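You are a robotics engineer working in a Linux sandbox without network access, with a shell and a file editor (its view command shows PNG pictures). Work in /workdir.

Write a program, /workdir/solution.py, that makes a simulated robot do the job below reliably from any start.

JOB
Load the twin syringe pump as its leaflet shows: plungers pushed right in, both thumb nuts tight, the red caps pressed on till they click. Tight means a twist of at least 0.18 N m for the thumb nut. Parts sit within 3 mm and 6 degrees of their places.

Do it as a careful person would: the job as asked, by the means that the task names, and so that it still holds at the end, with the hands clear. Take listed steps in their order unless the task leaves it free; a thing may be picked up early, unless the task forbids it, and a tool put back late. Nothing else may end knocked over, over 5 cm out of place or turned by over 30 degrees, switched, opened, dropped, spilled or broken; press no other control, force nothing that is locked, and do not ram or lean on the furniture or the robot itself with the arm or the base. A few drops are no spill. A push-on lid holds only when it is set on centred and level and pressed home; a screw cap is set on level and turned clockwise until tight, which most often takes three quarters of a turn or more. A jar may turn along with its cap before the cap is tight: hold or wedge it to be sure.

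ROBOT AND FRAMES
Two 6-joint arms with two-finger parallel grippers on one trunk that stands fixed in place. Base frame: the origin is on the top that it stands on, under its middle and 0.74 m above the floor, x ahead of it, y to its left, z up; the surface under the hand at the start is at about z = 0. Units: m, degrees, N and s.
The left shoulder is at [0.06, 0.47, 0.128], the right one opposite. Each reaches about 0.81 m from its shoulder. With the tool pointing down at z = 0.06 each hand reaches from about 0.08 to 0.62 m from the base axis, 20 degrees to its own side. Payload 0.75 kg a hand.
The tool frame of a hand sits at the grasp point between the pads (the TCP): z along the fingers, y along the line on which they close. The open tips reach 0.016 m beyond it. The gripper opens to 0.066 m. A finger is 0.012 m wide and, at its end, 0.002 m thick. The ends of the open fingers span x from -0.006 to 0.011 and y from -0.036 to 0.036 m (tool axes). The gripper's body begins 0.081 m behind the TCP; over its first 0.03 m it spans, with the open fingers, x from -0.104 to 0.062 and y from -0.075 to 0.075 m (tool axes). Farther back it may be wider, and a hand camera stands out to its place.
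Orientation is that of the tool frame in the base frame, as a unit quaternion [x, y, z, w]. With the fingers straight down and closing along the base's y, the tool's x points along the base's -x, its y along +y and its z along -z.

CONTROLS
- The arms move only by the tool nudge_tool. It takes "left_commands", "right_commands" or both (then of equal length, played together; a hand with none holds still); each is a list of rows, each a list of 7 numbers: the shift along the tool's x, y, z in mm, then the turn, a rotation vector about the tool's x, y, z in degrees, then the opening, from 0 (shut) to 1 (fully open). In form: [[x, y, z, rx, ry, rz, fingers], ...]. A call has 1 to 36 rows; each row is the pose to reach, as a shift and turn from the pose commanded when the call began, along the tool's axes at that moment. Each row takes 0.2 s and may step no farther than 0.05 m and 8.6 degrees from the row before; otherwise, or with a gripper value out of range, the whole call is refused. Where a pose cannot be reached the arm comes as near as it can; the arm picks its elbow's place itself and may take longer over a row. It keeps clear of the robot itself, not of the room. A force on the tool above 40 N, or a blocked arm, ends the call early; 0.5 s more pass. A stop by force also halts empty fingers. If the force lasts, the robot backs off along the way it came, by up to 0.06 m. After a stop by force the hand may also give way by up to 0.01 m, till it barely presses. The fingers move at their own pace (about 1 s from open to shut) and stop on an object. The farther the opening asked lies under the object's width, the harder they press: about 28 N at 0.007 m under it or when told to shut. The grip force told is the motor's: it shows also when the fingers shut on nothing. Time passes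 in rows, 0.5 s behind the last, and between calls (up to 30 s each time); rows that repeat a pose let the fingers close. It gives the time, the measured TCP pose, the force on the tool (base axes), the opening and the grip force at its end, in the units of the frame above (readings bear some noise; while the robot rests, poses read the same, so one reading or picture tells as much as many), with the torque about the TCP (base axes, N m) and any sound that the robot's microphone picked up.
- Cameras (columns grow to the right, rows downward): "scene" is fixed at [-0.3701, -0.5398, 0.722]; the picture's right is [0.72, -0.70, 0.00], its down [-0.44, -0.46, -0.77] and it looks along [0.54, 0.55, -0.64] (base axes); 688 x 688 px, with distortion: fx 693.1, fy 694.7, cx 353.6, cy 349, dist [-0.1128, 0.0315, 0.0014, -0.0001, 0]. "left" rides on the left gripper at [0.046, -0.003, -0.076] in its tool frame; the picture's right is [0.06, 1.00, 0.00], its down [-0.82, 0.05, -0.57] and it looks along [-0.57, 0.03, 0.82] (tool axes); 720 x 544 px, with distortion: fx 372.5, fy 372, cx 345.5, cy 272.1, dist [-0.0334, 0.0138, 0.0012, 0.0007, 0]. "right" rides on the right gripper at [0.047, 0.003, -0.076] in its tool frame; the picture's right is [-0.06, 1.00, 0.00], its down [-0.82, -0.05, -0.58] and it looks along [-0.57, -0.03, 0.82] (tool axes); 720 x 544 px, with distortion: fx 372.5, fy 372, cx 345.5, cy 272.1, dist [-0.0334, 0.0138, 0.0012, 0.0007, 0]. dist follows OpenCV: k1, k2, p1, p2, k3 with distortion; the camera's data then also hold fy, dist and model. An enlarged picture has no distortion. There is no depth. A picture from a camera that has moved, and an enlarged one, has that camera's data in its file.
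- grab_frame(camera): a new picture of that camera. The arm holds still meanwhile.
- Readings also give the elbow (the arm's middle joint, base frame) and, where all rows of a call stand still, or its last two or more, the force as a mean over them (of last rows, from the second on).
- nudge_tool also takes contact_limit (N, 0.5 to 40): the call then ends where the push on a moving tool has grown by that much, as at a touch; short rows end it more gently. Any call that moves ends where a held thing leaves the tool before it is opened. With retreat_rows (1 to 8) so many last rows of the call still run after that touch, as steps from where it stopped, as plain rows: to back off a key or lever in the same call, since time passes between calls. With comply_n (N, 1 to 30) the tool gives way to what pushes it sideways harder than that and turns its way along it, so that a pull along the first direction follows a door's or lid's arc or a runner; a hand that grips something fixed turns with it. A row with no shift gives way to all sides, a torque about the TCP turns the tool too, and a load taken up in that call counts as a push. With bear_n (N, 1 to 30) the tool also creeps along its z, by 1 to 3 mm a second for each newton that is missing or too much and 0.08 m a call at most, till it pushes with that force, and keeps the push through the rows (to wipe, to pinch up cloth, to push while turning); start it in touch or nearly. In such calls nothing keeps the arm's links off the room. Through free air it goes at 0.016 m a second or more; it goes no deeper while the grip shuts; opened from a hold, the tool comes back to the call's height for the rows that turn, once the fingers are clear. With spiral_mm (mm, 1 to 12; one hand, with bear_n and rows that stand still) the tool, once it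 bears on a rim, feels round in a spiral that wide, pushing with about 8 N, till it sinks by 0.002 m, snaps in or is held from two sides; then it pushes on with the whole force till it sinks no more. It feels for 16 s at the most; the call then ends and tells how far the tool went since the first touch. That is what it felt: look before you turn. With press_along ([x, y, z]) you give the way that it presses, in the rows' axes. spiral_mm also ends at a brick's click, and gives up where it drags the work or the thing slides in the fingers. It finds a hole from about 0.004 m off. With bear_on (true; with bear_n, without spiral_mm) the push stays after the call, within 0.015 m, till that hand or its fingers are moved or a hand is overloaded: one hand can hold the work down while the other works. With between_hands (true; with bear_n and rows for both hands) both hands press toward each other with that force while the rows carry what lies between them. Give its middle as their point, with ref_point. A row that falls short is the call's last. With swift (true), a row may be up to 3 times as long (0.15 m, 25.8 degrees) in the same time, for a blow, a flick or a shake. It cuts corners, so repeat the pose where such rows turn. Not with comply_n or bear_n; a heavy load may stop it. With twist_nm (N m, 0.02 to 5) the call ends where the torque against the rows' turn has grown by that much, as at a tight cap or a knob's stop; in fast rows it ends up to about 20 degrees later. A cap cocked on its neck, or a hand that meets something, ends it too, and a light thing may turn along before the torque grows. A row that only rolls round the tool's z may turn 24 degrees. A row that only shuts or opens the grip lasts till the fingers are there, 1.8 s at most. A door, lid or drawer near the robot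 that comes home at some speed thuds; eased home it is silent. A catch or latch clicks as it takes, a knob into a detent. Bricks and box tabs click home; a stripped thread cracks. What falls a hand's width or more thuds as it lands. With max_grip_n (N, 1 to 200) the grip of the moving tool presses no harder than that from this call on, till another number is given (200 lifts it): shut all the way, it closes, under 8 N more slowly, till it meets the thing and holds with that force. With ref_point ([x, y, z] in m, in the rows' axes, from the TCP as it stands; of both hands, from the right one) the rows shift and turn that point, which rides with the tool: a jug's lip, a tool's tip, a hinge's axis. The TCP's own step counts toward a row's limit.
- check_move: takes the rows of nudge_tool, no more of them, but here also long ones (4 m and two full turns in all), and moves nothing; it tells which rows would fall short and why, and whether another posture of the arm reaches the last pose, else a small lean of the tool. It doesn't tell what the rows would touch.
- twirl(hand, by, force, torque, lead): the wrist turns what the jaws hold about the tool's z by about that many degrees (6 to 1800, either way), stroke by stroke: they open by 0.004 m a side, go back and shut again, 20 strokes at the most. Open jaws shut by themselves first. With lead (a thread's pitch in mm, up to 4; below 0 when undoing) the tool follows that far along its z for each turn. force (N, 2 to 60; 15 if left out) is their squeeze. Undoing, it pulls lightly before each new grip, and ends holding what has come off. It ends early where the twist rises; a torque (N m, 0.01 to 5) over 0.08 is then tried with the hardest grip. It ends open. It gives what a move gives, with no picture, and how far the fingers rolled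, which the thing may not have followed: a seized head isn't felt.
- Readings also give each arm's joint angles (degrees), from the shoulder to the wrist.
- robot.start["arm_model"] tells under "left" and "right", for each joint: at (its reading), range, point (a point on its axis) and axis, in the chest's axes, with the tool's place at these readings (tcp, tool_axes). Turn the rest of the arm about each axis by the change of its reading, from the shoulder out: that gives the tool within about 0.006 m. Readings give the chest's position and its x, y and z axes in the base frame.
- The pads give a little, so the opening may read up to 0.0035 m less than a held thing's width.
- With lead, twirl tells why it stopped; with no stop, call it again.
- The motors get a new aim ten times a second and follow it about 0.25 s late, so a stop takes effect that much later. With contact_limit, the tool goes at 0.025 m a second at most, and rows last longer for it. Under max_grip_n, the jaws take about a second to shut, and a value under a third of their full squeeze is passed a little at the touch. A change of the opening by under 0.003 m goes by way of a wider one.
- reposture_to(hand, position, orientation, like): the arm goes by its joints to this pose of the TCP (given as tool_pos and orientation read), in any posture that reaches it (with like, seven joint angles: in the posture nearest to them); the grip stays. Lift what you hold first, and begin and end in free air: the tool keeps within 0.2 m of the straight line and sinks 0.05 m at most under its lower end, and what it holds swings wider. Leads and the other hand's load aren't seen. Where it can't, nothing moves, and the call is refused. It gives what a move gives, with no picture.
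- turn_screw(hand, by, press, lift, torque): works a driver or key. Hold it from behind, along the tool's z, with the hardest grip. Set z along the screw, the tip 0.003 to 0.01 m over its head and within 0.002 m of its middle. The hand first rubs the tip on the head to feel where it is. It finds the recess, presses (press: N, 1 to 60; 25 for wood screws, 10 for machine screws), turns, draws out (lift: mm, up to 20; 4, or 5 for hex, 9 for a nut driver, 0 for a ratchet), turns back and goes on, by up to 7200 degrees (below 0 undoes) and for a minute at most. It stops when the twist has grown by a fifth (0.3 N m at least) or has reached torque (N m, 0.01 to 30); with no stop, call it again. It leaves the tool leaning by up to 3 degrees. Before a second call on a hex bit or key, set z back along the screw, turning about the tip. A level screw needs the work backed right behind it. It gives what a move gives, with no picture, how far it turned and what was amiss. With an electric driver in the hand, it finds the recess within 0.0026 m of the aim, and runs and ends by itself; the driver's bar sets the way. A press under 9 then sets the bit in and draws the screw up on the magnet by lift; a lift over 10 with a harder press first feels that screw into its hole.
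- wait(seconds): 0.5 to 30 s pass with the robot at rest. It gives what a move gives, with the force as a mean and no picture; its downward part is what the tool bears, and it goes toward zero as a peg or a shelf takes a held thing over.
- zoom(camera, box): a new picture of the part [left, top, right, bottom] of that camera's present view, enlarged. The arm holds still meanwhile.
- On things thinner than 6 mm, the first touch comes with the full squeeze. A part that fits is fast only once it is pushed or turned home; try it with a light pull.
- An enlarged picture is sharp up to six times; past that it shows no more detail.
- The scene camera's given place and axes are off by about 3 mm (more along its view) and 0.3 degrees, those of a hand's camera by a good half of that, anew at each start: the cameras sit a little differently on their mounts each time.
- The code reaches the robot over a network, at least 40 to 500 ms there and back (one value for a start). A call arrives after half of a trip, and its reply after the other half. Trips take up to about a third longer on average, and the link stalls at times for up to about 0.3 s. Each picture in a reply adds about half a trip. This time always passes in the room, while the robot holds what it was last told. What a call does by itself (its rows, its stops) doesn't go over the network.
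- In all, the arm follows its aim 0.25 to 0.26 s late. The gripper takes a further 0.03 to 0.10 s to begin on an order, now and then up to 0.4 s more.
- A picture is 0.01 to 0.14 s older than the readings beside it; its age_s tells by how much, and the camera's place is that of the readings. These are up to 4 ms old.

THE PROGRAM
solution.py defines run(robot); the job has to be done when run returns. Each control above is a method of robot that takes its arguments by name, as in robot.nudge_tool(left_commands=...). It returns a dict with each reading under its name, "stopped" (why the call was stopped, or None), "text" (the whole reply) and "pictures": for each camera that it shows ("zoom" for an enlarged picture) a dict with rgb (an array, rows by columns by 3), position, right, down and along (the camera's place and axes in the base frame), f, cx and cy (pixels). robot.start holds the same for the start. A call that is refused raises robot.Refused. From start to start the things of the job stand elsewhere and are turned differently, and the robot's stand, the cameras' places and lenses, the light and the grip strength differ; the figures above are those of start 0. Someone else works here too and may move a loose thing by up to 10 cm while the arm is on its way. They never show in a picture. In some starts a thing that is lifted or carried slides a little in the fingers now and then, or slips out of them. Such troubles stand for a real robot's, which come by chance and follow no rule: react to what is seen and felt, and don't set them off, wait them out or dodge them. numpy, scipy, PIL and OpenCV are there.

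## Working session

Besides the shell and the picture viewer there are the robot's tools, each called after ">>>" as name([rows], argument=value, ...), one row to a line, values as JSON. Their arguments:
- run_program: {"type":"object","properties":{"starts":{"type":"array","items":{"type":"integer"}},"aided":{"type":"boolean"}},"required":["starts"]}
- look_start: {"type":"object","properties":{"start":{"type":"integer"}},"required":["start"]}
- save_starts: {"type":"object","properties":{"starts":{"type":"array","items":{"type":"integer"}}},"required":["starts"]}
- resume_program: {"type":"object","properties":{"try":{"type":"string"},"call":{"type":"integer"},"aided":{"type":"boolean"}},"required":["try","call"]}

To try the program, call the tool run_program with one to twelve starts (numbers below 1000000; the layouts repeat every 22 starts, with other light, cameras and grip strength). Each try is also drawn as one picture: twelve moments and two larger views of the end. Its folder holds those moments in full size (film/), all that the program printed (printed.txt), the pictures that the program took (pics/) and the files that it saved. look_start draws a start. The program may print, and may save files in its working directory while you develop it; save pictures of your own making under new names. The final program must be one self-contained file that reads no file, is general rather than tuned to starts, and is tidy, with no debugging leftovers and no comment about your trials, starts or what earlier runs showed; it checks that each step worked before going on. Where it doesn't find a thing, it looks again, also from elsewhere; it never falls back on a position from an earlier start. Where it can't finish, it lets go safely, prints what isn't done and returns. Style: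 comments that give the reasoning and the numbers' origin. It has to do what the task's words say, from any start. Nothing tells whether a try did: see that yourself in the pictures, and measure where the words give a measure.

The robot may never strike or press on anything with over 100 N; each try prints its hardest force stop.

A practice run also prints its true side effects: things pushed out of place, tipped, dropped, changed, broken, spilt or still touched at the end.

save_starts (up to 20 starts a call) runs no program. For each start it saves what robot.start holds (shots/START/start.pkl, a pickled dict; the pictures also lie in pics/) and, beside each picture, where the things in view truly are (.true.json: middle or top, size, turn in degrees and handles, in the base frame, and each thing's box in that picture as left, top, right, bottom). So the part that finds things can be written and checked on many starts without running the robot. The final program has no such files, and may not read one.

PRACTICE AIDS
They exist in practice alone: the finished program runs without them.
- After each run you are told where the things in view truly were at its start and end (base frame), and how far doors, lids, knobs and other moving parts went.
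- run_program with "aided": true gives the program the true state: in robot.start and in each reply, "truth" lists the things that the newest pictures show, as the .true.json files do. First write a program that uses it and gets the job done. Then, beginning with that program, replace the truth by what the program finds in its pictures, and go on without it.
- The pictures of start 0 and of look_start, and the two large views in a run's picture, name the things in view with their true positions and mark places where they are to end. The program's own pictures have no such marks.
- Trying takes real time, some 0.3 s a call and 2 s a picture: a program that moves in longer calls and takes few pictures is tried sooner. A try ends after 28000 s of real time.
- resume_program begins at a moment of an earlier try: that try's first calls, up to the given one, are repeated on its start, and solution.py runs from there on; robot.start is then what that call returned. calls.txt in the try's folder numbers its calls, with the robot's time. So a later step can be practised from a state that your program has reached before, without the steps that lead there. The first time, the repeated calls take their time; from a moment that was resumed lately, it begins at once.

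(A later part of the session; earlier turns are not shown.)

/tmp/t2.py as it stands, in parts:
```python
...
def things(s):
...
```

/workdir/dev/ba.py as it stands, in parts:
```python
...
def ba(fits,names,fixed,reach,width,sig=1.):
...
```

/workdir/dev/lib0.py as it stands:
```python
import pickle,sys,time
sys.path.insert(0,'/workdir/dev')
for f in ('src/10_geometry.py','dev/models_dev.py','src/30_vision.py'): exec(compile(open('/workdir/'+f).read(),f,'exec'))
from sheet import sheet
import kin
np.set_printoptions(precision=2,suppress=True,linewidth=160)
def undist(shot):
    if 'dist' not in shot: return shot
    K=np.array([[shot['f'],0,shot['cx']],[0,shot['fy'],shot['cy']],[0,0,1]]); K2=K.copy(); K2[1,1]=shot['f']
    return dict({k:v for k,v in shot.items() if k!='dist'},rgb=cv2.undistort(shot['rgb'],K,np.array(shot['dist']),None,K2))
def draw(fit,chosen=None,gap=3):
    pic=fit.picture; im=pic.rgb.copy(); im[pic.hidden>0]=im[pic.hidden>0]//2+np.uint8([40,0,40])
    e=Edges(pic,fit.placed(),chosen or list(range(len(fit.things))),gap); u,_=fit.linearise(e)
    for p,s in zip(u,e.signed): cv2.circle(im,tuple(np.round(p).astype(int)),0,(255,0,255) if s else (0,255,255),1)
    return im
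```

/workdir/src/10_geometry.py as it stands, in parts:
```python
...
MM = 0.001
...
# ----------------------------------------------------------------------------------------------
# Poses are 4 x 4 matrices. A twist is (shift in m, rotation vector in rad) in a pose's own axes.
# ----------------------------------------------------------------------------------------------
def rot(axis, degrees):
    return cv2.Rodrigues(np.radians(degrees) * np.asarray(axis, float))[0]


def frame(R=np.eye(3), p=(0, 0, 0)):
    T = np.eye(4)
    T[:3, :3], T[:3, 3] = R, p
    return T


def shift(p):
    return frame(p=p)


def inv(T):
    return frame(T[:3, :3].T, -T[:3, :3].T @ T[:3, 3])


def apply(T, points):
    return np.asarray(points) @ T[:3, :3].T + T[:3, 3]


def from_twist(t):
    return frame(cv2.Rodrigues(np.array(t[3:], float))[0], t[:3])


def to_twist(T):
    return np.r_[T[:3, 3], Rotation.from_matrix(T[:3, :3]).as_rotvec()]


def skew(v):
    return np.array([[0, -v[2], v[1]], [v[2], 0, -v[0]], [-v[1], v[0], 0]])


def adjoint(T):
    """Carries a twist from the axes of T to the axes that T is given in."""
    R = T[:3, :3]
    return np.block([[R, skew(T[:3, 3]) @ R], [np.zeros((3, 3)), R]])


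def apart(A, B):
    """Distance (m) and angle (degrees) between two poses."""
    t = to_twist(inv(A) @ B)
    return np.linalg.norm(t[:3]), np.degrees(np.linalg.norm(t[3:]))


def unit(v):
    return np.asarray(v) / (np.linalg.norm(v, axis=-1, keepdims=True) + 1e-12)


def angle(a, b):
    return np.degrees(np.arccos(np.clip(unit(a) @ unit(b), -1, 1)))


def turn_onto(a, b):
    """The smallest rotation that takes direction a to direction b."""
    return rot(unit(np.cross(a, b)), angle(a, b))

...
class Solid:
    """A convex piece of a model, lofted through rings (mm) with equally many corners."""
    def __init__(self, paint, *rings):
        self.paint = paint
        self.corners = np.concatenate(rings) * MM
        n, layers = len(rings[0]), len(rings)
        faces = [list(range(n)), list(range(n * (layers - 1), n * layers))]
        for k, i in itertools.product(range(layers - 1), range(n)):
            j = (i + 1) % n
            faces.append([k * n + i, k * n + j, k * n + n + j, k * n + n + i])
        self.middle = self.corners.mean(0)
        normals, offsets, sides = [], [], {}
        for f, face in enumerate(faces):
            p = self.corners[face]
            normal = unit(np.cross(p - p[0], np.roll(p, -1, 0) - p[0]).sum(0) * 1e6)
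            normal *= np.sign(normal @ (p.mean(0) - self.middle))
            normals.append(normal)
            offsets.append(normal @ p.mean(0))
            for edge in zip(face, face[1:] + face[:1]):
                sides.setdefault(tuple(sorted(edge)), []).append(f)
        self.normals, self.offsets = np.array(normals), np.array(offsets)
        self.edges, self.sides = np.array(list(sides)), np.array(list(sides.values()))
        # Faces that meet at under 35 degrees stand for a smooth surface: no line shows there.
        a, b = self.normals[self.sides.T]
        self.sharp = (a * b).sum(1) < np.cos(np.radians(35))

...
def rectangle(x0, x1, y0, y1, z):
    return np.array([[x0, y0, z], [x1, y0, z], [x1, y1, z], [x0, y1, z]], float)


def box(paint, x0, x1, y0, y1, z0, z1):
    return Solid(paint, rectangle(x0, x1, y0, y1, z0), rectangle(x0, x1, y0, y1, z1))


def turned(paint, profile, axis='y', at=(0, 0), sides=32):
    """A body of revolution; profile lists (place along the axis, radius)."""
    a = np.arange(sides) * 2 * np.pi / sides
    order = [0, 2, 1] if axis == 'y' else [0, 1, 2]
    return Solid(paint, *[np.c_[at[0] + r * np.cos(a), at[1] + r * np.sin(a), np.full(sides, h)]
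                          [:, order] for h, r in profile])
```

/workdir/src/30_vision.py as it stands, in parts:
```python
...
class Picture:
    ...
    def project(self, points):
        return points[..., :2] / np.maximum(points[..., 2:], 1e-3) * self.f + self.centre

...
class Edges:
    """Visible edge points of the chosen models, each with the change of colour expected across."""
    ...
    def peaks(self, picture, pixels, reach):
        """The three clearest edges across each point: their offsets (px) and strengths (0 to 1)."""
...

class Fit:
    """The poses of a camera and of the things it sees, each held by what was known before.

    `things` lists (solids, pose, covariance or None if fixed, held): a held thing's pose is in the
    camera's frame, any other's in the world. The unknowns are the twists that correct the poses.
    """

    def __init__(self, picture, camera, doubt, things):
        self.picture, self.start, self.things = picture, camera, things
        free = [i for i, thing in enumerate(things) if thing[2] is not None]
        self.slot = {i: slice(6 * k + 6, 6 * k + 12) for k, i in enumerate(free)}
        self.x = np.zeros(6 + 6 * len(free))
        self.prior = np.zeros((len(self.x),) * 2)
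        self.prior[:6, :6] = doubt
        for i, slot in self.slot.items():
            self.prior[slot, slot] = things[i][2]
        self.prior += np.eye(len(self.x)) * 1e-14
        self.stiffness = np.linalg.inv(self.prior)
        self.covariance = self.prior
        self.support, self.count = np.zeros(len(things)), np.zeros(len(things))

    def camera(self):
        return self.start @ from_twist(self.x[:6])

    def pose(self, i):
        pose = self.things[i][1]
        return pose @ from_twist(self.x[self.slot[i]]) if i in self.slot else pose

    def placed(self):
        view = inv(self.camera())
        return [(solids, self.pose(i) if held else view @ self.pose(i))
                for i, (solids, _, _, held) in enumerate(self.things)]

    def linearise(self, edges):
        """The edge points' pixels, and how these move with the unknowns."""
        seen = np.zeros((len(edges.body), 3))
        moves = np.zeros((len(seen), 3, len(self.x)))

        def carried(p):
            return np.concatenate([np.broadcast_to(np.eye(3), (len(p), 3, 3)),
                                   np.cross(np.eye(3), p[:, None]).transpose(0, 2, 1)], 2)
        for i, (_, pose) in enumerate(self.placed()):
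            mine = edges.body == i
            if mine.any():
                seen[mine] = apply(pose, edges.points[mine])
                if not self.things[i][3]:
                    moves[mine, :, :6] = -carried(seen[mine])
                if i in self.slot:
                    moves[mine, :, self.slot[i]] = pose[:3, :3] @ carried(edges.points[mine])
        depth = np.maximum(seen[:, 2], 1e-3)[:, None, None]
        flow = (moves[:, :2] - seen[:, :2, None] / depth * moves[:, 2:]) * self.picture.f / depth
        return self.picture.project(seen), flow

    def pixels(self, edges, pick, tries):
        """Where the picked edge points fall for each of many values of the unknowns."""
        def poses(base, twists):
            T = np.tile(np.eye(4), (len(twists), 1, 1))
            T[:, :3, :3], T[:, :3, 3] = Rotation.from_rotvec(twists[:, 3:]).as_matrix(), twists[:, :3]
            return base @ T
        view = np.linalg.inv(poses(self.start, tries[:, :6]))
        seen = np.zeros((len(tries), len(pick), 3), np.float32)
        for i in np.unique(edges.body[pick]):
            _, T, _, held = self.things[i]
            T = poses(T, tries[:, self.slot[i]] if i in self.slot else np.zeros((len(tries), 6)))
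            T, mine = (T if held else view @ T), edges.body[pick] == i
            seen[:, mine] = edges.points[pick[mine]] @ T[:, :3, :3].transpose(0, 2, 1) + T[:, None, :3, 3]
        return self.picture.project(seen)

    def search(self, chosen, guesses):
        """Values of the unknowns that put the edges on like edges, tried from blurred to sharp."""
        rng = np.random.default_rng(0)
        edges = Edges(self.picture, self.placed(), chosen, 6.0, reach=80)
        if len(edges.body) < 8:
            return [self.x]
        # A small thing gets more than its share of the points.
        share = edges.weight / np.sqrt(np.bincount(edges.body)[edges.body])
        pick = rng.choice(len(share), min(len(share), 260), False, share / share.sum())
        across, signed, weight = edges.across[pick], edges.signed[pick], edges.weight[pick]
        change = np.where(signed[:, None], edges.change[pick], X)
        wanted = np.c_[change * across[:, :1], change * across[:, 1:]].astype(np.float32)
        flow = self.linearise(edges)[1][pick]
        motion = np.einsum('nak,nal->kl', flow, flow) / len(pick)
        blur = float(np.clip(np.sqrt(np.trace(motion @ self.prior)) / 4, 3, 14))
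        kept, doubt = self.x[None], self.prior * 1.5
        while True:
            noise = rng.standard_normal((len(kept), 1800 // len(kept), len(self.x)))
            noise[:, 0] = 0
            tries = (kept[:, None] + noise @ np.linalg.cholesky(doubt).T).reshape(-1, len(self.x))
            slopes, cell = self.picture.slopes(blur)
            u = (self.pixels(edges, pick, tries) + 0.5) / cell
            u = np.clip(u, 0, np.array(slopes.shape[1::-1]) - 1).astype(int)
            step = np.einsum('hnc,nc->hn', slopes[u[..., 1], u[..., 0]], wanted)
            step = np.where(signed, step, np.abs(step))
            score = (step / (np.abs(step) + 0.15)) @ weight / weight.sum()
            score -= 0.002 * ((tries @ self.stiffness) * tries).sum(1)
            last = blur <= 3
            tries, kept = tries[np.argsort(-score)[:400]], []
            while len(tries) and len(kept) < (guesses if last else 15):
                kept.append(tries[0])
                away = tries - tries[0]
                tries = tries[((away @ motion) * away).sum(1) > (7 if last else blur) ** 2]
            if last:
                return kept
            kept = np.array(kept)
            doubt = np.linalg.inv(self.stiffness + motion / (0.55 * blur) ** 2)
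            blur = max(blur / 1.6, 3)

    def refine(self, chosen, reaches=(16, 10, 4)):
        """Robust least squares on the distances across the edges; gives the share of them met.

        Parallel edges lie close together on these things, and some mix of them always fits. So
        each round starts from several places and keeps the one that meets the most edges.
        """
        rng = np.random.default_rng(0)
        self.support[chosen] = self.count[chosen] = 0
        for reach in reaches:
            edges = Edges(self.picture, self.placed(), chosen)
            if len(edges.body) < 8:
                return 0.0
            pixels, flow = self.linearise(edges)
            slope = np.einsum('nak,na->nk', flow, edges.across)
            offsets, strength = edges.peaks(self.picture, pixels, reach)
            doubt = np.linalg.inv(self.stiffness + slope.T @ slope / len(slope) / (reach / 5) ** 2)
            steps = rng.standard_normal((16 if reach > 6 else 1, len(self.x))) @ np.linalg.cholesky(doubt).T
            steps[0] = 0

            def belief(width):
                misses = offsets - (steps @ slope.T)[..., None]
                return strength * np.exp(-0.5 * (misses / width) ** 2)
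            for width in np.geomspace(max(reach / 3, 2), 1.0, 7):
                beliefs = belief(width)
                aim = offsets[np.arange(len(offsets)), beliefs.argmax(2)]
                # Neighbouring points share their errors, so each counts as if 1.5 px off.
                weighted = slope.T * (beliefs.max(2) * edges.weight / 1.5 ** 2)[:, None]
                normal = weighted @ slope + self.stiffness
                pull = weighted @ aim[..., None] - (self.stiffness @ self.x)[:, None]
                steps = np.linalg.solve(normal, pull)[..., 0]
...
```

View /tmp/a.png

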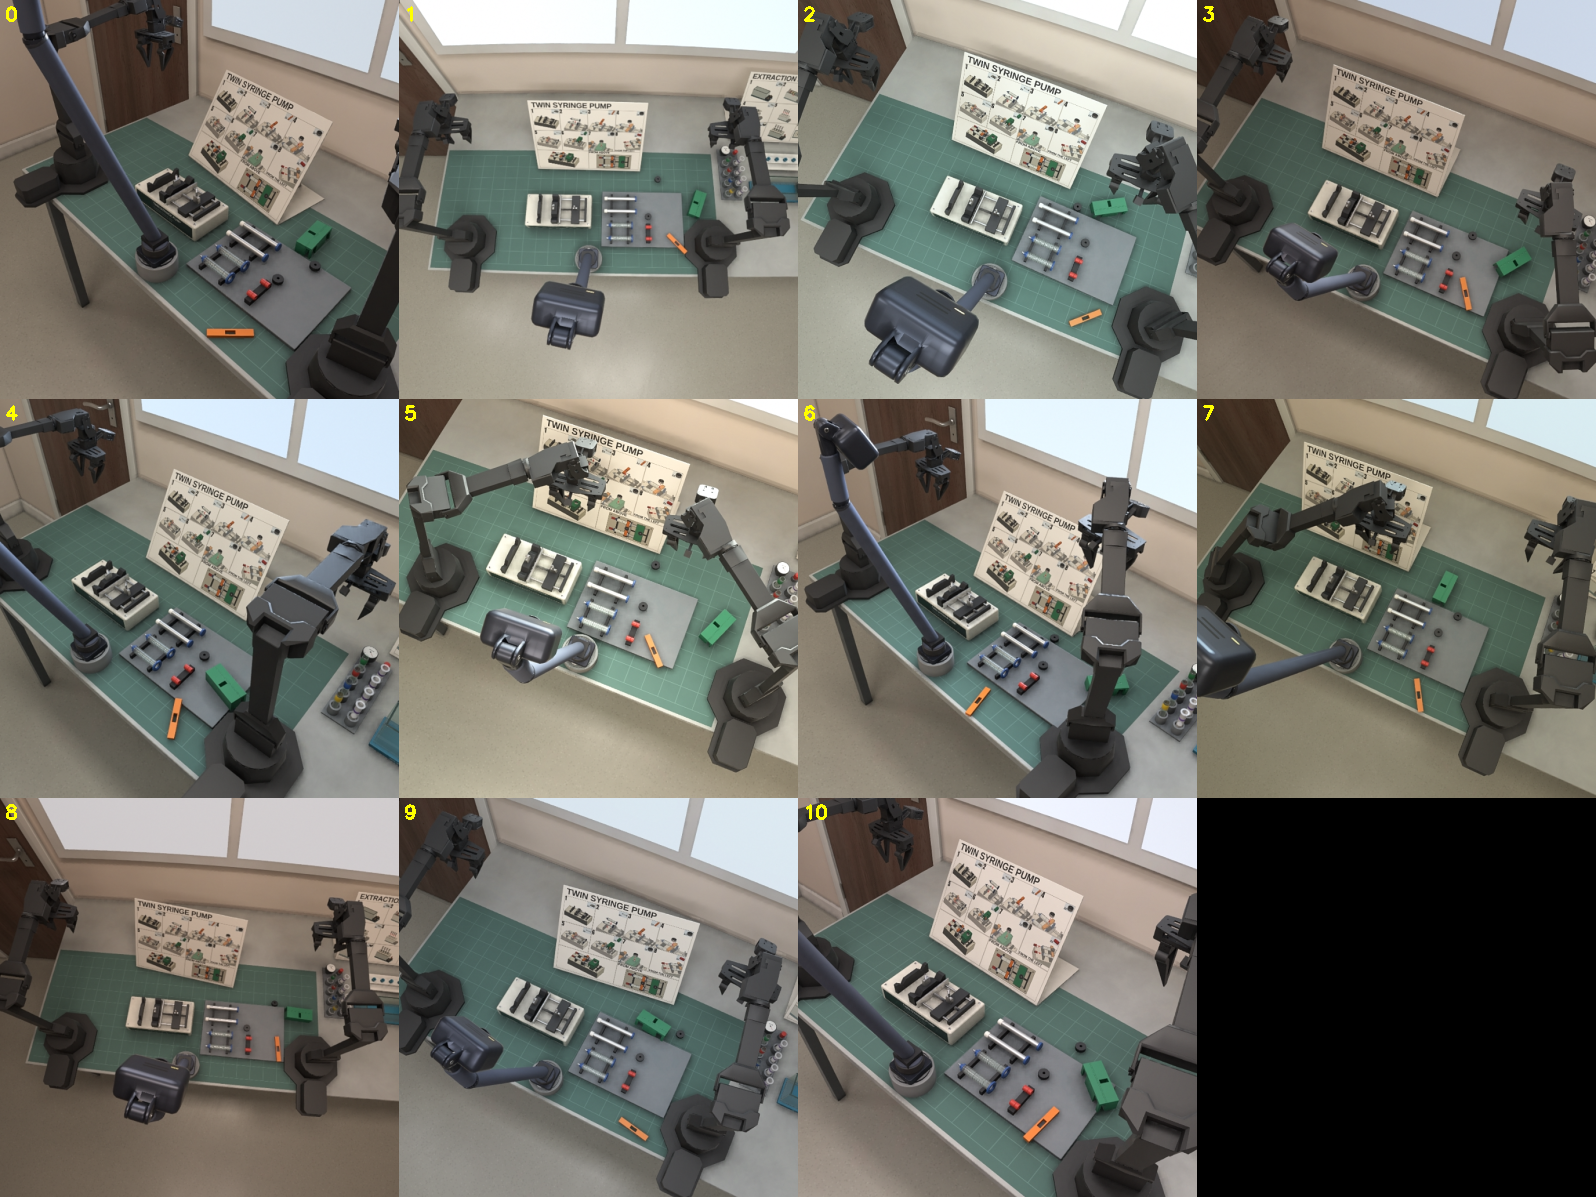

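```bash
cd /workdir; cp src/30_vision.py dev/vision_old.py; cp src/10_geometry.py dev/geometry_old.py; sed -i "s#'src/10_geometry.py'#'dev/geometry_old.py'#; s#'src/30_vision.py'#'dev/vision_old.py'#" dev/lib0.py
python - <<'EOF'
import re
s=open('src/10_geometry.py').read()
s=s.replace('''# Poses are 4 x 4 matrices. A twist is (shift in m, rotation vector in rad) in a pose's own axes.''','''# Geometry. Poses are 4 x 4 matrices; a twist is (shift in m, turn in rad) in a pose's own axes.''')
s=s[:s.index('def from_twist')]+'''def skew(v):
    return np.cross(np.eye(3), np.asarray(v)[..., None, :])


def from_twist(twist):
    """The screw motion of a twist, or of each in an array of them."""
    turn = np.linalg.norm(twist[..., 3:], axis=-1)[..., None, None] + 1e-7
    K = skew(twist[..., 3:]) / turn
    T = np.tile(np.eye(4), twist.shape[:-1] + (1, 1))
    T[..., :3, :3] += np.sin(turn) * K + (1 - np.cos(turn)) * K @ K
    swept = np.eye(3) + (1 - np.cos(turn)) / turn * K + (1 - np.sin(turn) / turn) * K @ K
    T[..., :3, 3:] = swept @ twist[..., :3, None]
    return T


def step_between(A, B):
    """Shift (m) and rotation vector (rad) from pose A to pose B, in A's axes."""
    D = inv(A) @ B
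    return np.r_[D[:3, 3], Rotation.from_matrix(D[:3, :3]).as_rotvec()]


def between(A, B, share):
    step = step_between(A, B) * share
    return A @ frame(cv2.Rodrigues(step[3:])[0], step[:3])


'''+s[s.index('def adjoint'):]
s=s.replace("t = to_twist(inv(A) @ B)\n    return np.linalg.norm(t[:3]), np.degrees(np.linalg.norm(t[3:]))","step = step_between(A, B)\n    return np.linalg.norm(step[:3]), np.degrees(np.linalg.norm(step[3:]))")
s=s.replace('''def apply(T, points):
    return np.asarray(points) @ T[:3, :3].T + T[:3, 3]''','''def apply(T, points):
    return np.asarray(points) @ np.swapaxes(T[..., :3, :3], -1, -2) + (T[:, None, :3, 3] if T.ndim > 2
                                                                      else T[:3, 3])''')
s=s.replace('''def inv(T):''','''def spin(axis, degrees):
    return frame(rot(axis, degrees))


def inv(T):''')
s=s.replace('''        self.middle = self.corners.mean(0)
''','''        self.middle = self.corners.mean(0)
        self.radius = np.linalg.norm(self.corners - self.middle, axis=1).max()
''')
open('src/10_geometry.py','w').write(s)

s=open('src/30_vision.py').read()
head=s[:s.index('class Fit:')]
open('src/30_vision.py','w').write(head+'''class Fit:
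    """Corrects the poses of the models in a picture, held by what was known before.

    `things` lists (solids, pose in the camera's frame). The unknowns z are scaled to be standard
    normal beforehand, and moves[i] @ z is the twist that corrects thing i.
    """

    def __init__(self, picture, things, moves):
        self.picture, self.things, self.moves = picture, things, moves
        self.identity = np.eye(moves.shape[2])
        self.z, self.covariance = np.zeros(moves.shape[2]), self.identity
        self.support, self.count = np.zeros(len(things)), np.zeros(len(things))

    def placed(self):
        corrections = from_twist(self.moves @ self.z)
        return [(solids, pose @ T) for (solids, pose), T in zip(self.things, corrections)]

    def linearise(self, edges):
        """The edge points' pixels, and how these move with the unknowns."""
        seen, moves = np.zeros((len(edges.body), 3)), np.zeros((len(edges.body), 3, len(self.z)))
        for i, (_, pose) in enumerate(self.placed()):
            mine = edges.body == i
            points = edges.points[mine]
            seen[mine] = apply(pose, points)
            moves[mine] = pose[:3, :3] @ (self.moves[i, :3] - skew(points) @ self.moves[i, 3:])
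        depth = np.maximum(seen[:, 2], 1e-3)[:, None, None]
        flow = (moves[:, :2] - seen[:, :2, None] / depth * moves[:, 2:]) * self.picture.f / depth
        return self.picture.project(seen), flow

    def pixels(self, edges, pick, tries):
        """Where the picked edge points fall for each of many values of the unknowns."""
        seen = np.zeros((len(tries), len(pick), 3), np.float32)
        for i in np.unique(edges.body[pick]):
            mine = edges.body[pick] == i
            poses = self.things[i][1] @ from_twist(tries @ self.moves[i].T)
            seen[:, mine] = apply(poses, edges.points[pick[mine]])
        return self.picture.project(seen)

    def search(self, chosen, guesses):
        """Values of the unknowns that put the edges on like edges, tried from blurred to sharp."""
        rng = np.random.default_rng(0)
        edges = Edges(self.picture, self.placed(), chosen, 6.0, reach=80)
        if len(edges.body) < 8:
            return []
        # A small thing gets more than its share of the points.
        share = edges.weight / np.sqrt(np.bincount(edges.body)[edges.body])
        pick = rng.choice(len(share), min(len(share), 260), False, share / share.sum())
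        across, signed, weight = edges.across[pick], edges.signed[pick], edges.weight[pick]
        change = np.where(signed[:, None], edges.change[pick], X)
        wanted = np.c_[change * across[:, :1], change * across[:, 1:]].astype(np.float32)
        flow = self.linearise(edges)[1][pick]
        motion = np.einsum('nak,nal->kl', flow, flow) / len(pick)
        blur = float(np.clip(np.sqrt(np.trace(motion)) / 4, 3, 14))
        kept, doubt = self.z[None], self.identity * 1.5
        while True:
            noise = rng.standard_normal((len(kept), 1800 // len(kept), len(self.z)))
            noise[:, 0] = 0
            tries = (kept[:, None] + noise @ np.linalg.cholesky(doubt).T).reshape(-1, len(self.z))
            slopes, cell = self.picture.slopes(blur)
            u = (self.pixels(edges, pick, tries) + 0.5) / cell
            u = np.clip(u, 0, np.array(slopes.shape[1::-1]) - 1).astype(int)
            step = np.einsum('hnc,nc->hn', slopes[u[..., 1], u[..., 0]], wanted)
            step = np.where(signed, step, np.abs(step))
            score = (step / (np.abs(step) + 0.15)) @ weight / weight.sum() - 0.002 * (tries ** 2).sum(1)
            last = blur <= 3
            tries, kept = tries[np.argsort(-score)[:400]], []
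            while len(tries) and len(kept) < (guesses if last else 15):
                kept.append(tries[0])
                away = tries - tries[0]
                tries = tries[((away @ motion) * away).sum(1) > (7 if last else blur) ** 2]
            if last:
                return kept
            kept = np.array(kept)
            doubt = np.linalg.inv(self.identity + motion / (0.55 * blur) ** 2)
            blur = max(blur / 1.6, 3)

    def refine(self, chosen, reaches=(16, 10, 4)):
        """Robust least squares on the distances across the edges; gives the share of them met.

        Parallel edges lie close together on these things, and some mix of them always fits. So
        each round starts from several places and keeps the one that meets the most edges.
        """
        rng = np.random.default_rng(0)
        self.support, self.count = np.zeros(len(self.things)), np.zeros(len(self.things))
        for reach in reaches:
            edges = Edges(self.picture, self.placed(), chosen)
            if len(edges.body) < 8:
                return 0.0
            pixels, flow = self.linearise(edges)
            slope = np.einsum('nak,na->nk', flow, edges.across)
            offsets, strength = edges.peaks(self.picture, pixels, reach)
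            doubt = np.linalg.inv(self.identity + slope.T @ slope / len(slope) / (reach / 5) ** 2)
            steps = rng.standard_normal((16 if reach > 6 else 1, len(self.z)))
            steps = steps @ np.linalg.cholesky(doubt).T
            steps[0] = 0

            def belief(width):
                misses = offsets - (steps @ slope.T)[..., None]
                return strength * np.exp(-0.5 * (misses / width) ** 2)
            for width in np.geomspace(max(reach / 3, 2), 1.0, 7):
                beliefs = belief(width)
                aim = offsets[np.arange(len(offsets)), beliefs.argmax(2)]
                # Neighbouring points share their errors, so each counts as if 1.5 px off.
                weighted = slope.T * (beliefs.max(2) * edges.weight / 1.5 ** 2)[:, None]
                normal = weighted @ slope + self.identity
                steps = np.linalg.solve(normal, weighted @ aim[..., None] - self.z[:, None])[..., 0]
            met, ends = belief(1.5).max(2) * edges.weight, self.z + steps
            merit = met.sum(1) - 0.3 * (ends ** 2).sum(1)
            best = merit.argmax()
            self.z, self.covariance = ends[best], np.linalg.inv(normal[best])
        self.count = np.bincount(edges.body, edges.weight, len(self.things))
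        self.support = np.bincount(edges.body, met[best], len(self.things)) / (self.count + 1e-9)
        return merit[best] / (edges.weight.sum() + 10)

    def solve(self, chosen, good=0.72, guesses=4):
        """Refines from where the things were expected, then from a search's guesses till good."""
        def guessed():
            yield self.z
            self.z = np.zeros(len(self.z))
            yield from self.search(chosen, guesses)
        results = []
        for guess in guessed():
            self.z = guess
            results.append((self.refine(chosen), self.z, self.covariance, self.support, self.count))
            if results[-1][0] > good and self.support[self.count > 10].min() > 0.6:
                break
        score, self.z, self.covariance, self.support, self.count = max(results, key=lambda r: r[0])
        return score
''')
EOF
cat > src/20_models.py <<'EOF'
# ----------------------------------------------------------------------------------------------
# Models, in mm, measured on the things themselves with the hand cameras.
# ----------------------------------------------------------------------------------------------

# Colours (red, green, blue) in even light. Steel mirrors its surroundings and has none of its own.
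PAINTS = {
    'mat': (.33, .46, .40), 'board': (.5, .5, .5), 'dark': (.17, .17, .17), 'black': (.04, .04, .04),
    'white': (.82, .8, .73), 'bright': (.75, .75, .75), 'glass': (.58, .6, .58),
    'blue': (.17, .26, .5), 'red': (.72, .17, .14), 'orange': (.88, .46, .18),
    'green': (.2, .48, .29), 'steel': None, 'hole': None}


class Shape:
    """A kind of thing: `solids` as the cameras see it, `bulk` as the hands must go round it."""

    def __init__(self, name, solids, bulk):
        self.name, self.solids, self.bulk = name, solids, bulk
        self.corners = np.concatenate([solid.corners for solid in bulk])
        self.middle = (self.corners.min(0) + self.corners.max(0)) / 2


def pump_shape():
    """Origin on the table under its middle; y points the way the nozzles do."""
    def rounded(inset, z):
        turns = np.radians([quarter + a for quarter in (0, 90, 180, 270) for a in (0, 30, 60, 90)])
        centres = np.repeat([[1, 1], [-1, 1], [-1, -1], [1, -1]], 4, 0) * [57.5, 120]
        return np.c_[centres + (5 - inset) * np.c_[np.cos(turns), np.sin(turns)], np.full(16, z)]
    top = 45.4
    case = Solid('white', rounded(0, 0), *[rounded(4.9 * (1 - np.cos(a)), top - 4.9 * (1 - np.sin(a)))
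                                           for a in np.radians([0, 30, 60, 90])])
    saddles = []
    for y in ((0, 22), (64.1, 74)):
        saddles.append(box('dark', -54, 54, *y, top, 61.6))
        saddles += [Solid('dark', rectangle(*foot, *y, 61.6), rectangle(*crest, *y, 73.1))
                    for foot, crest in (((-54, -34), (-54, -45.8)), ((-34, 34), (-22.2, 22.2)),
                                        ((34, 54), (45.8, 54)))]
    plate = Solid('steel', rectangle(-54, 54, -10.9, -6.1, top), rectangle(-54, 54, -10.9, -6.1, 63.6),
                  rectangle(-54, 54, -10.9, -8, 66))
    carriage = [box('dark', -53.8, 53.8, -81.9, -51.4, top, 58.7),
                box('dark', -45.8, 45.8, -108, -100.4, top, 58.6)]
    posts, studs = [], []
    for y, a, b, (foot, shoulder, head) in ((12, 10, 4, (73.1, 90.5, 92.3)),
                                            (-66.2, 4, 9, (58.7, 76.5, 79))):
        posts.append(Solid('steel', *[rectangle(-a + c, a - c, y - b + c, y + b - c, z)
                                      for c, z in ((0, foot), (0, shoulder), (1.5, head))]))
        studs.append(turned('steel', [(head, 2.9), (104.5, 2.9), (105.5, 2)], 'z', (0, y), 16))
    rods = [turned('steel', [(-100.4, r), (-10.9, r)], 'y', (x, 51.8), 16)
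            for x, r in ((-39, 2), (0, 4), (39, 2))]
    bulk = [box('white', -62.5, 62.5, -125, 125, 0, top), box('steel', -41, 41, -100, -11, top, 54),
            box('steel', -3, 3, 9, 15, 90, 108), box('steel', -3, 3, -69, -63, 79, 108), plate]
    return Shape('pump', [case, plate] + saddles + carriage + posts + studs + rods,
                 bulk + saddles + carriage + posts)


def board_shape():
    """The board on which barrels, plungers and caps are laid out, with its rails."""
    solids = [box('board', -109.5, 109.5, -159.5, 159.5, 0, 10), box('dark', -95, -20, -28, -12, 10, 22.7)]
    for y in ((54, 62), (118, 126)):
        solids += [box('dark', -100, -10, *y, 10, 23.4), box('dark', 5, 95, *y, 10, 24.5)]
    return Shape('board', solids, solids)


def pinch(point, depth, yaws, leans):
    """Tool poses that pinch at this point, the fingertips going `depth` past it.

    The pads' middle is 2 mm along the tool's x and their ends are 16 mm along its z. A lean turns
    the tool about the line on which it closes, which the pads allow on flat and round sides alike.
    """
    return [shift(np.array(point) * MM) @ spin(Z, yaw) @ spin(Y, 180 - lean)
            @ shift(np.array([-2, 0, depth - 16 - 5 * abs(np.sin(np.radians(lean)))]) * MM)
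            for yaw in yaws for lean in leans]


class Part(Shape):
    """A loose part: `twins` are the turns that leave it the same, `grips` the tool poses on it."""

    def __init__(self, name, solids, bulk, width, grips, twins, axis=None):
        super().__init__(name, solids, bulk)
        self.width, self.grips, self.twins, self.axis = width * MM, np.array(grips), np.array(twins), axis


def round_part(name, pieces, hole, width, grips):
    """A part turned about y, its origin in the end that faces the pump's carriage."""
    solids = [turned(paint, profile) for paint, profile in pieces]
    solids += [turned('hole', [(-.02, hole), (0, hole)])] if hole else []
    bulk = [turned(paint, [profile[0], profile[-1]], sides=8) for paint, profile in pieces]
    return Part(name, solids, bulk, width, grips, [spin(Y, a) for a in range(0, 360, 10)], Y)


def flipped(axis, height):
    return shift(Z * height / 2 * MM) @ spin(axis, 180) @ shift(-Z * height / 2 * MM)


LEANS = range(-50, 51, 5)
PUMP, BOARD = pump_shape(), board_shape()
BARREL = round_part(
    'barrel', [('blue', [(0, 14.8), (3.9, 14.8)]), ('glass', [(3.9, 9.5), (81.1, 9.5)]),
               ('blue', [(81.1, 9.4), (85.1, 9.4)]), ('blue', [(85.1, 4.9), (91.4, 4.9)]),
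               ('steel', [(91.4, 2), (98.5, 2)])],
    9.4, 19, pinch((0, 48, 0), 9, (90, -90), LEANS))  # held between the two saddles
PLUNGER = round_part(
    'plunger', [('blue', [(0, 10.8), (4.8, 10.8)]), ('bright', [(4.8, 6.8), (113.4, 6.8)]),
                ('white', [(113.4, 7.1), (123.8, 7.1), (125, 6)])],
    0, 13.5, pinch((0, 20, 0), 9, (90, -90), LEANS))  # held on the 40 mm that stay out of the barrel
CAP = round_part(
    'cap', [('red', [(0, 6), (.5, 6.45), (21.3, 6.45), (21.8, 6)])],
    4.3, 13, pinch((0, 13, 0), 4.5, (90, -90), LEANS))  # its rail is 6 mm under its axis
BAR = Part(
    'clamp bar', [box('orange', -47.9, 47.9, -7.9, 7.9, 0, 8.2), box('hole', -10.6, 10.6, -4.7, 4.7, -.02, 8.22)],
    [box('orange', x, x + 24, -8, 8, 0, 8.2) for x in range(-48, 48, 24)],
    16, pinch((0, 0, 4), 2.5, (0, 180), LEANS), [np.eye(4), spin(Z, 180), flipped(X, 8.2), flipped(Y, 8.2)])
YOKE = Part(
    'yoke', [box('green', -52, 52, -13.9, 14.8, 0, 34.6), box('green', -52, 52, 14.8, 29.9, 29.1, 34.6),
             box('black', -4.7, 4.7, -9.7, 9.7, -.02, 34.62)]
    + [box('green', *x, 24.6, 29.9, 0, 29.1) for x in ((-52, -43.4), (-24.7, 24.7), (43.4, 52))],
    [box('green', x, x + 26, -14, 30, 0, 34.6) for x in range(-52, 52, 26)],
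    44, pinch((0, 8, 19), 4, (0, 180), LEANS), [np.eye(4)])
NUT = Part(
    'thumb nut', [turned('dark', [(0, 12.8), (13.4, 12.8)], 'z'), turned('black', [(-.02, 3.3), (13.42, 3.3)], 'z', sides=16)],
    [turned('dark', [(0, 13), (13.4, 13)], 'z', sides=8)],
    26, [grip @ shift(2 * MM * X) for grip in pinch((0, 0, 7), 4, (0,), (0,))],  # on the wrist's axis
    [flip @ spin(Z, a) for flip in (np.eye(4), flipped(X, 13.4)) for a in range(0, 360, 15)], Z)


def finger_solids(opening):
    """The two fingers in the tool's frame; the first of each three is its pointed end."""
    h = opening / MM / 2 - 0.15
    sections = [rectangle(-2, 8, h, h + 1.6, 16), rectangle(-15.7, 15.8, h + 3.8, h + 17.2, -22),
                rectangle(-30, 22, h + 7.8, h + 34, -62), rectangle(-10, 22, h + 10, h + 40, -38),
                rectangle(-30, 25, h + 8, h + 40, -64)]
    return [Solid('black', sections[a] * [1, side, 1], sections[b] * [1, side, 1])
            for side in (1, -1) for a, b in ((0, 1), (1, 2), (3, 4))]
EOF
sed -n 1,60p /tmp/t2.py; python -c "
import json; d=json.load(open('/workdir/shots/0/pics/000_scene.true.json')); print(json.dumps(d)[:900])" 2>&1 || ls shots/0 shots/0/pics
```

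```text
exec(open('/workdir/dev/ba.py').read())
M={n:model(n) for n in P}
def things(s):
    tr=json.load(open(f'shots/{s}/pics/000_scene.true.json'))['things']
    out=[('board',shift([.16,-.205,0]),None)]
    for t in tr:
        c=np.array(t['centre']); n=t['name']
        if n=='syringe barrel': out.append(('barrel',shift(c-[0,.0495,0]),spread([1,1,1],[1,.1,1])))
        if n=='plunger': out.append(('plunger',shift(c-[0,.0625,0]),spread([1,1,1],[1,.1,1])))
        if n=='tip cap': out.append(('cap',shift(c-[0,.011,0]),spread([1,1,1],[1,.1,1])))
        if n=='thumb nut' and not t['tilt']: out.append(('nut',shift(c-[0,0,.007]),spread(.5,[.3,.3,.1])))
        if n=='clamp bar': out.append(('bar',frame(rot(Z,t['yaw']+90),c-[0,0,.0045]),spread(1,1)))
        if n=='pusher yoke' and not t['tilt']: out.append(('yoke',frame(rot(Z,t['yaw']+90),c)@shift([0,-.007,-.0175]),spread(1,1)))
    return out
if __name__=='__main__':
  ims=[]
  for s,idx in ((7,(2,3,4,30,34,44)),):
    L=pickle.load(open(f'runs/004_start{s}/log.pkl','rb')); th=things(s)
    for i in idx:
        cam,shot,r,cmd=L[i]; pic=Picture(undist(shot))
        if cam!='scene':
            T=kin.pose(r,cam); pic.hide(finger_solids(r[cam+'_opening']),inv(pic.given)@T,int(pic.f/35))
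        fit=Fit(pic,pic.given,spread(3,.3) if cam=='scene' else spread(6,3),[(M[k],T,None,False) for k,T,c in th])
        sc=fit.solve(list(range(len(th))),.7); print(i,sc,fit.x[:3]*1000,np.degrees(fit.x[3:6]),fit.support); ims.append(draw(fit))
  sheet(ims,3,'/tmp/a.png')
{"time_s": 0.0, "things": [{"name": "syringe pump", "centre": [0.18, 0.12, 0.056], "size": [0.25, 0.125, 0.112], "yaw": -90.0, "tilt": 0, "foot_top_z": [0.0, 0.113], "box": [233, 289, 394, 416]}, {"name": "syringe barrel", "centre": [0.08, -0.114, 0.029], "size": [0.03, 0.03, 0.099], "yaw": -95.0, "tilt": 90, "foot_top_z": [0.014, 0.044], "box": [345, 440, 406, 490]}, {"name": "plunger", "centre": [0.185, -0.116, 0.029], "size": [0.022, 0.022, 0.125], "yaw": -94.0, "tilt": 90, "foot_top_z": [0.018, 0.04], "box": [390, 397, 464, 453]}, {"name": "syringe barrel", "centre": [0.13, -0.113, 0.029], "size": [0.03, 0.03, 0.099], "yaw": -93.0, "tilt": 90, "foot_top_z": [0.014, 0.044], "box": [370, 421, 431, 470]}, {"name": "plunger", "centre": [0.235, -0.116, 0.029], "size": [0.022, 0.022, 0.125], "yaw": -78.0, "tilt": 90, "foot_top_z": [0.018, 0.04], "box": [413, 380, 486, 434]}, {"name": "clam
```

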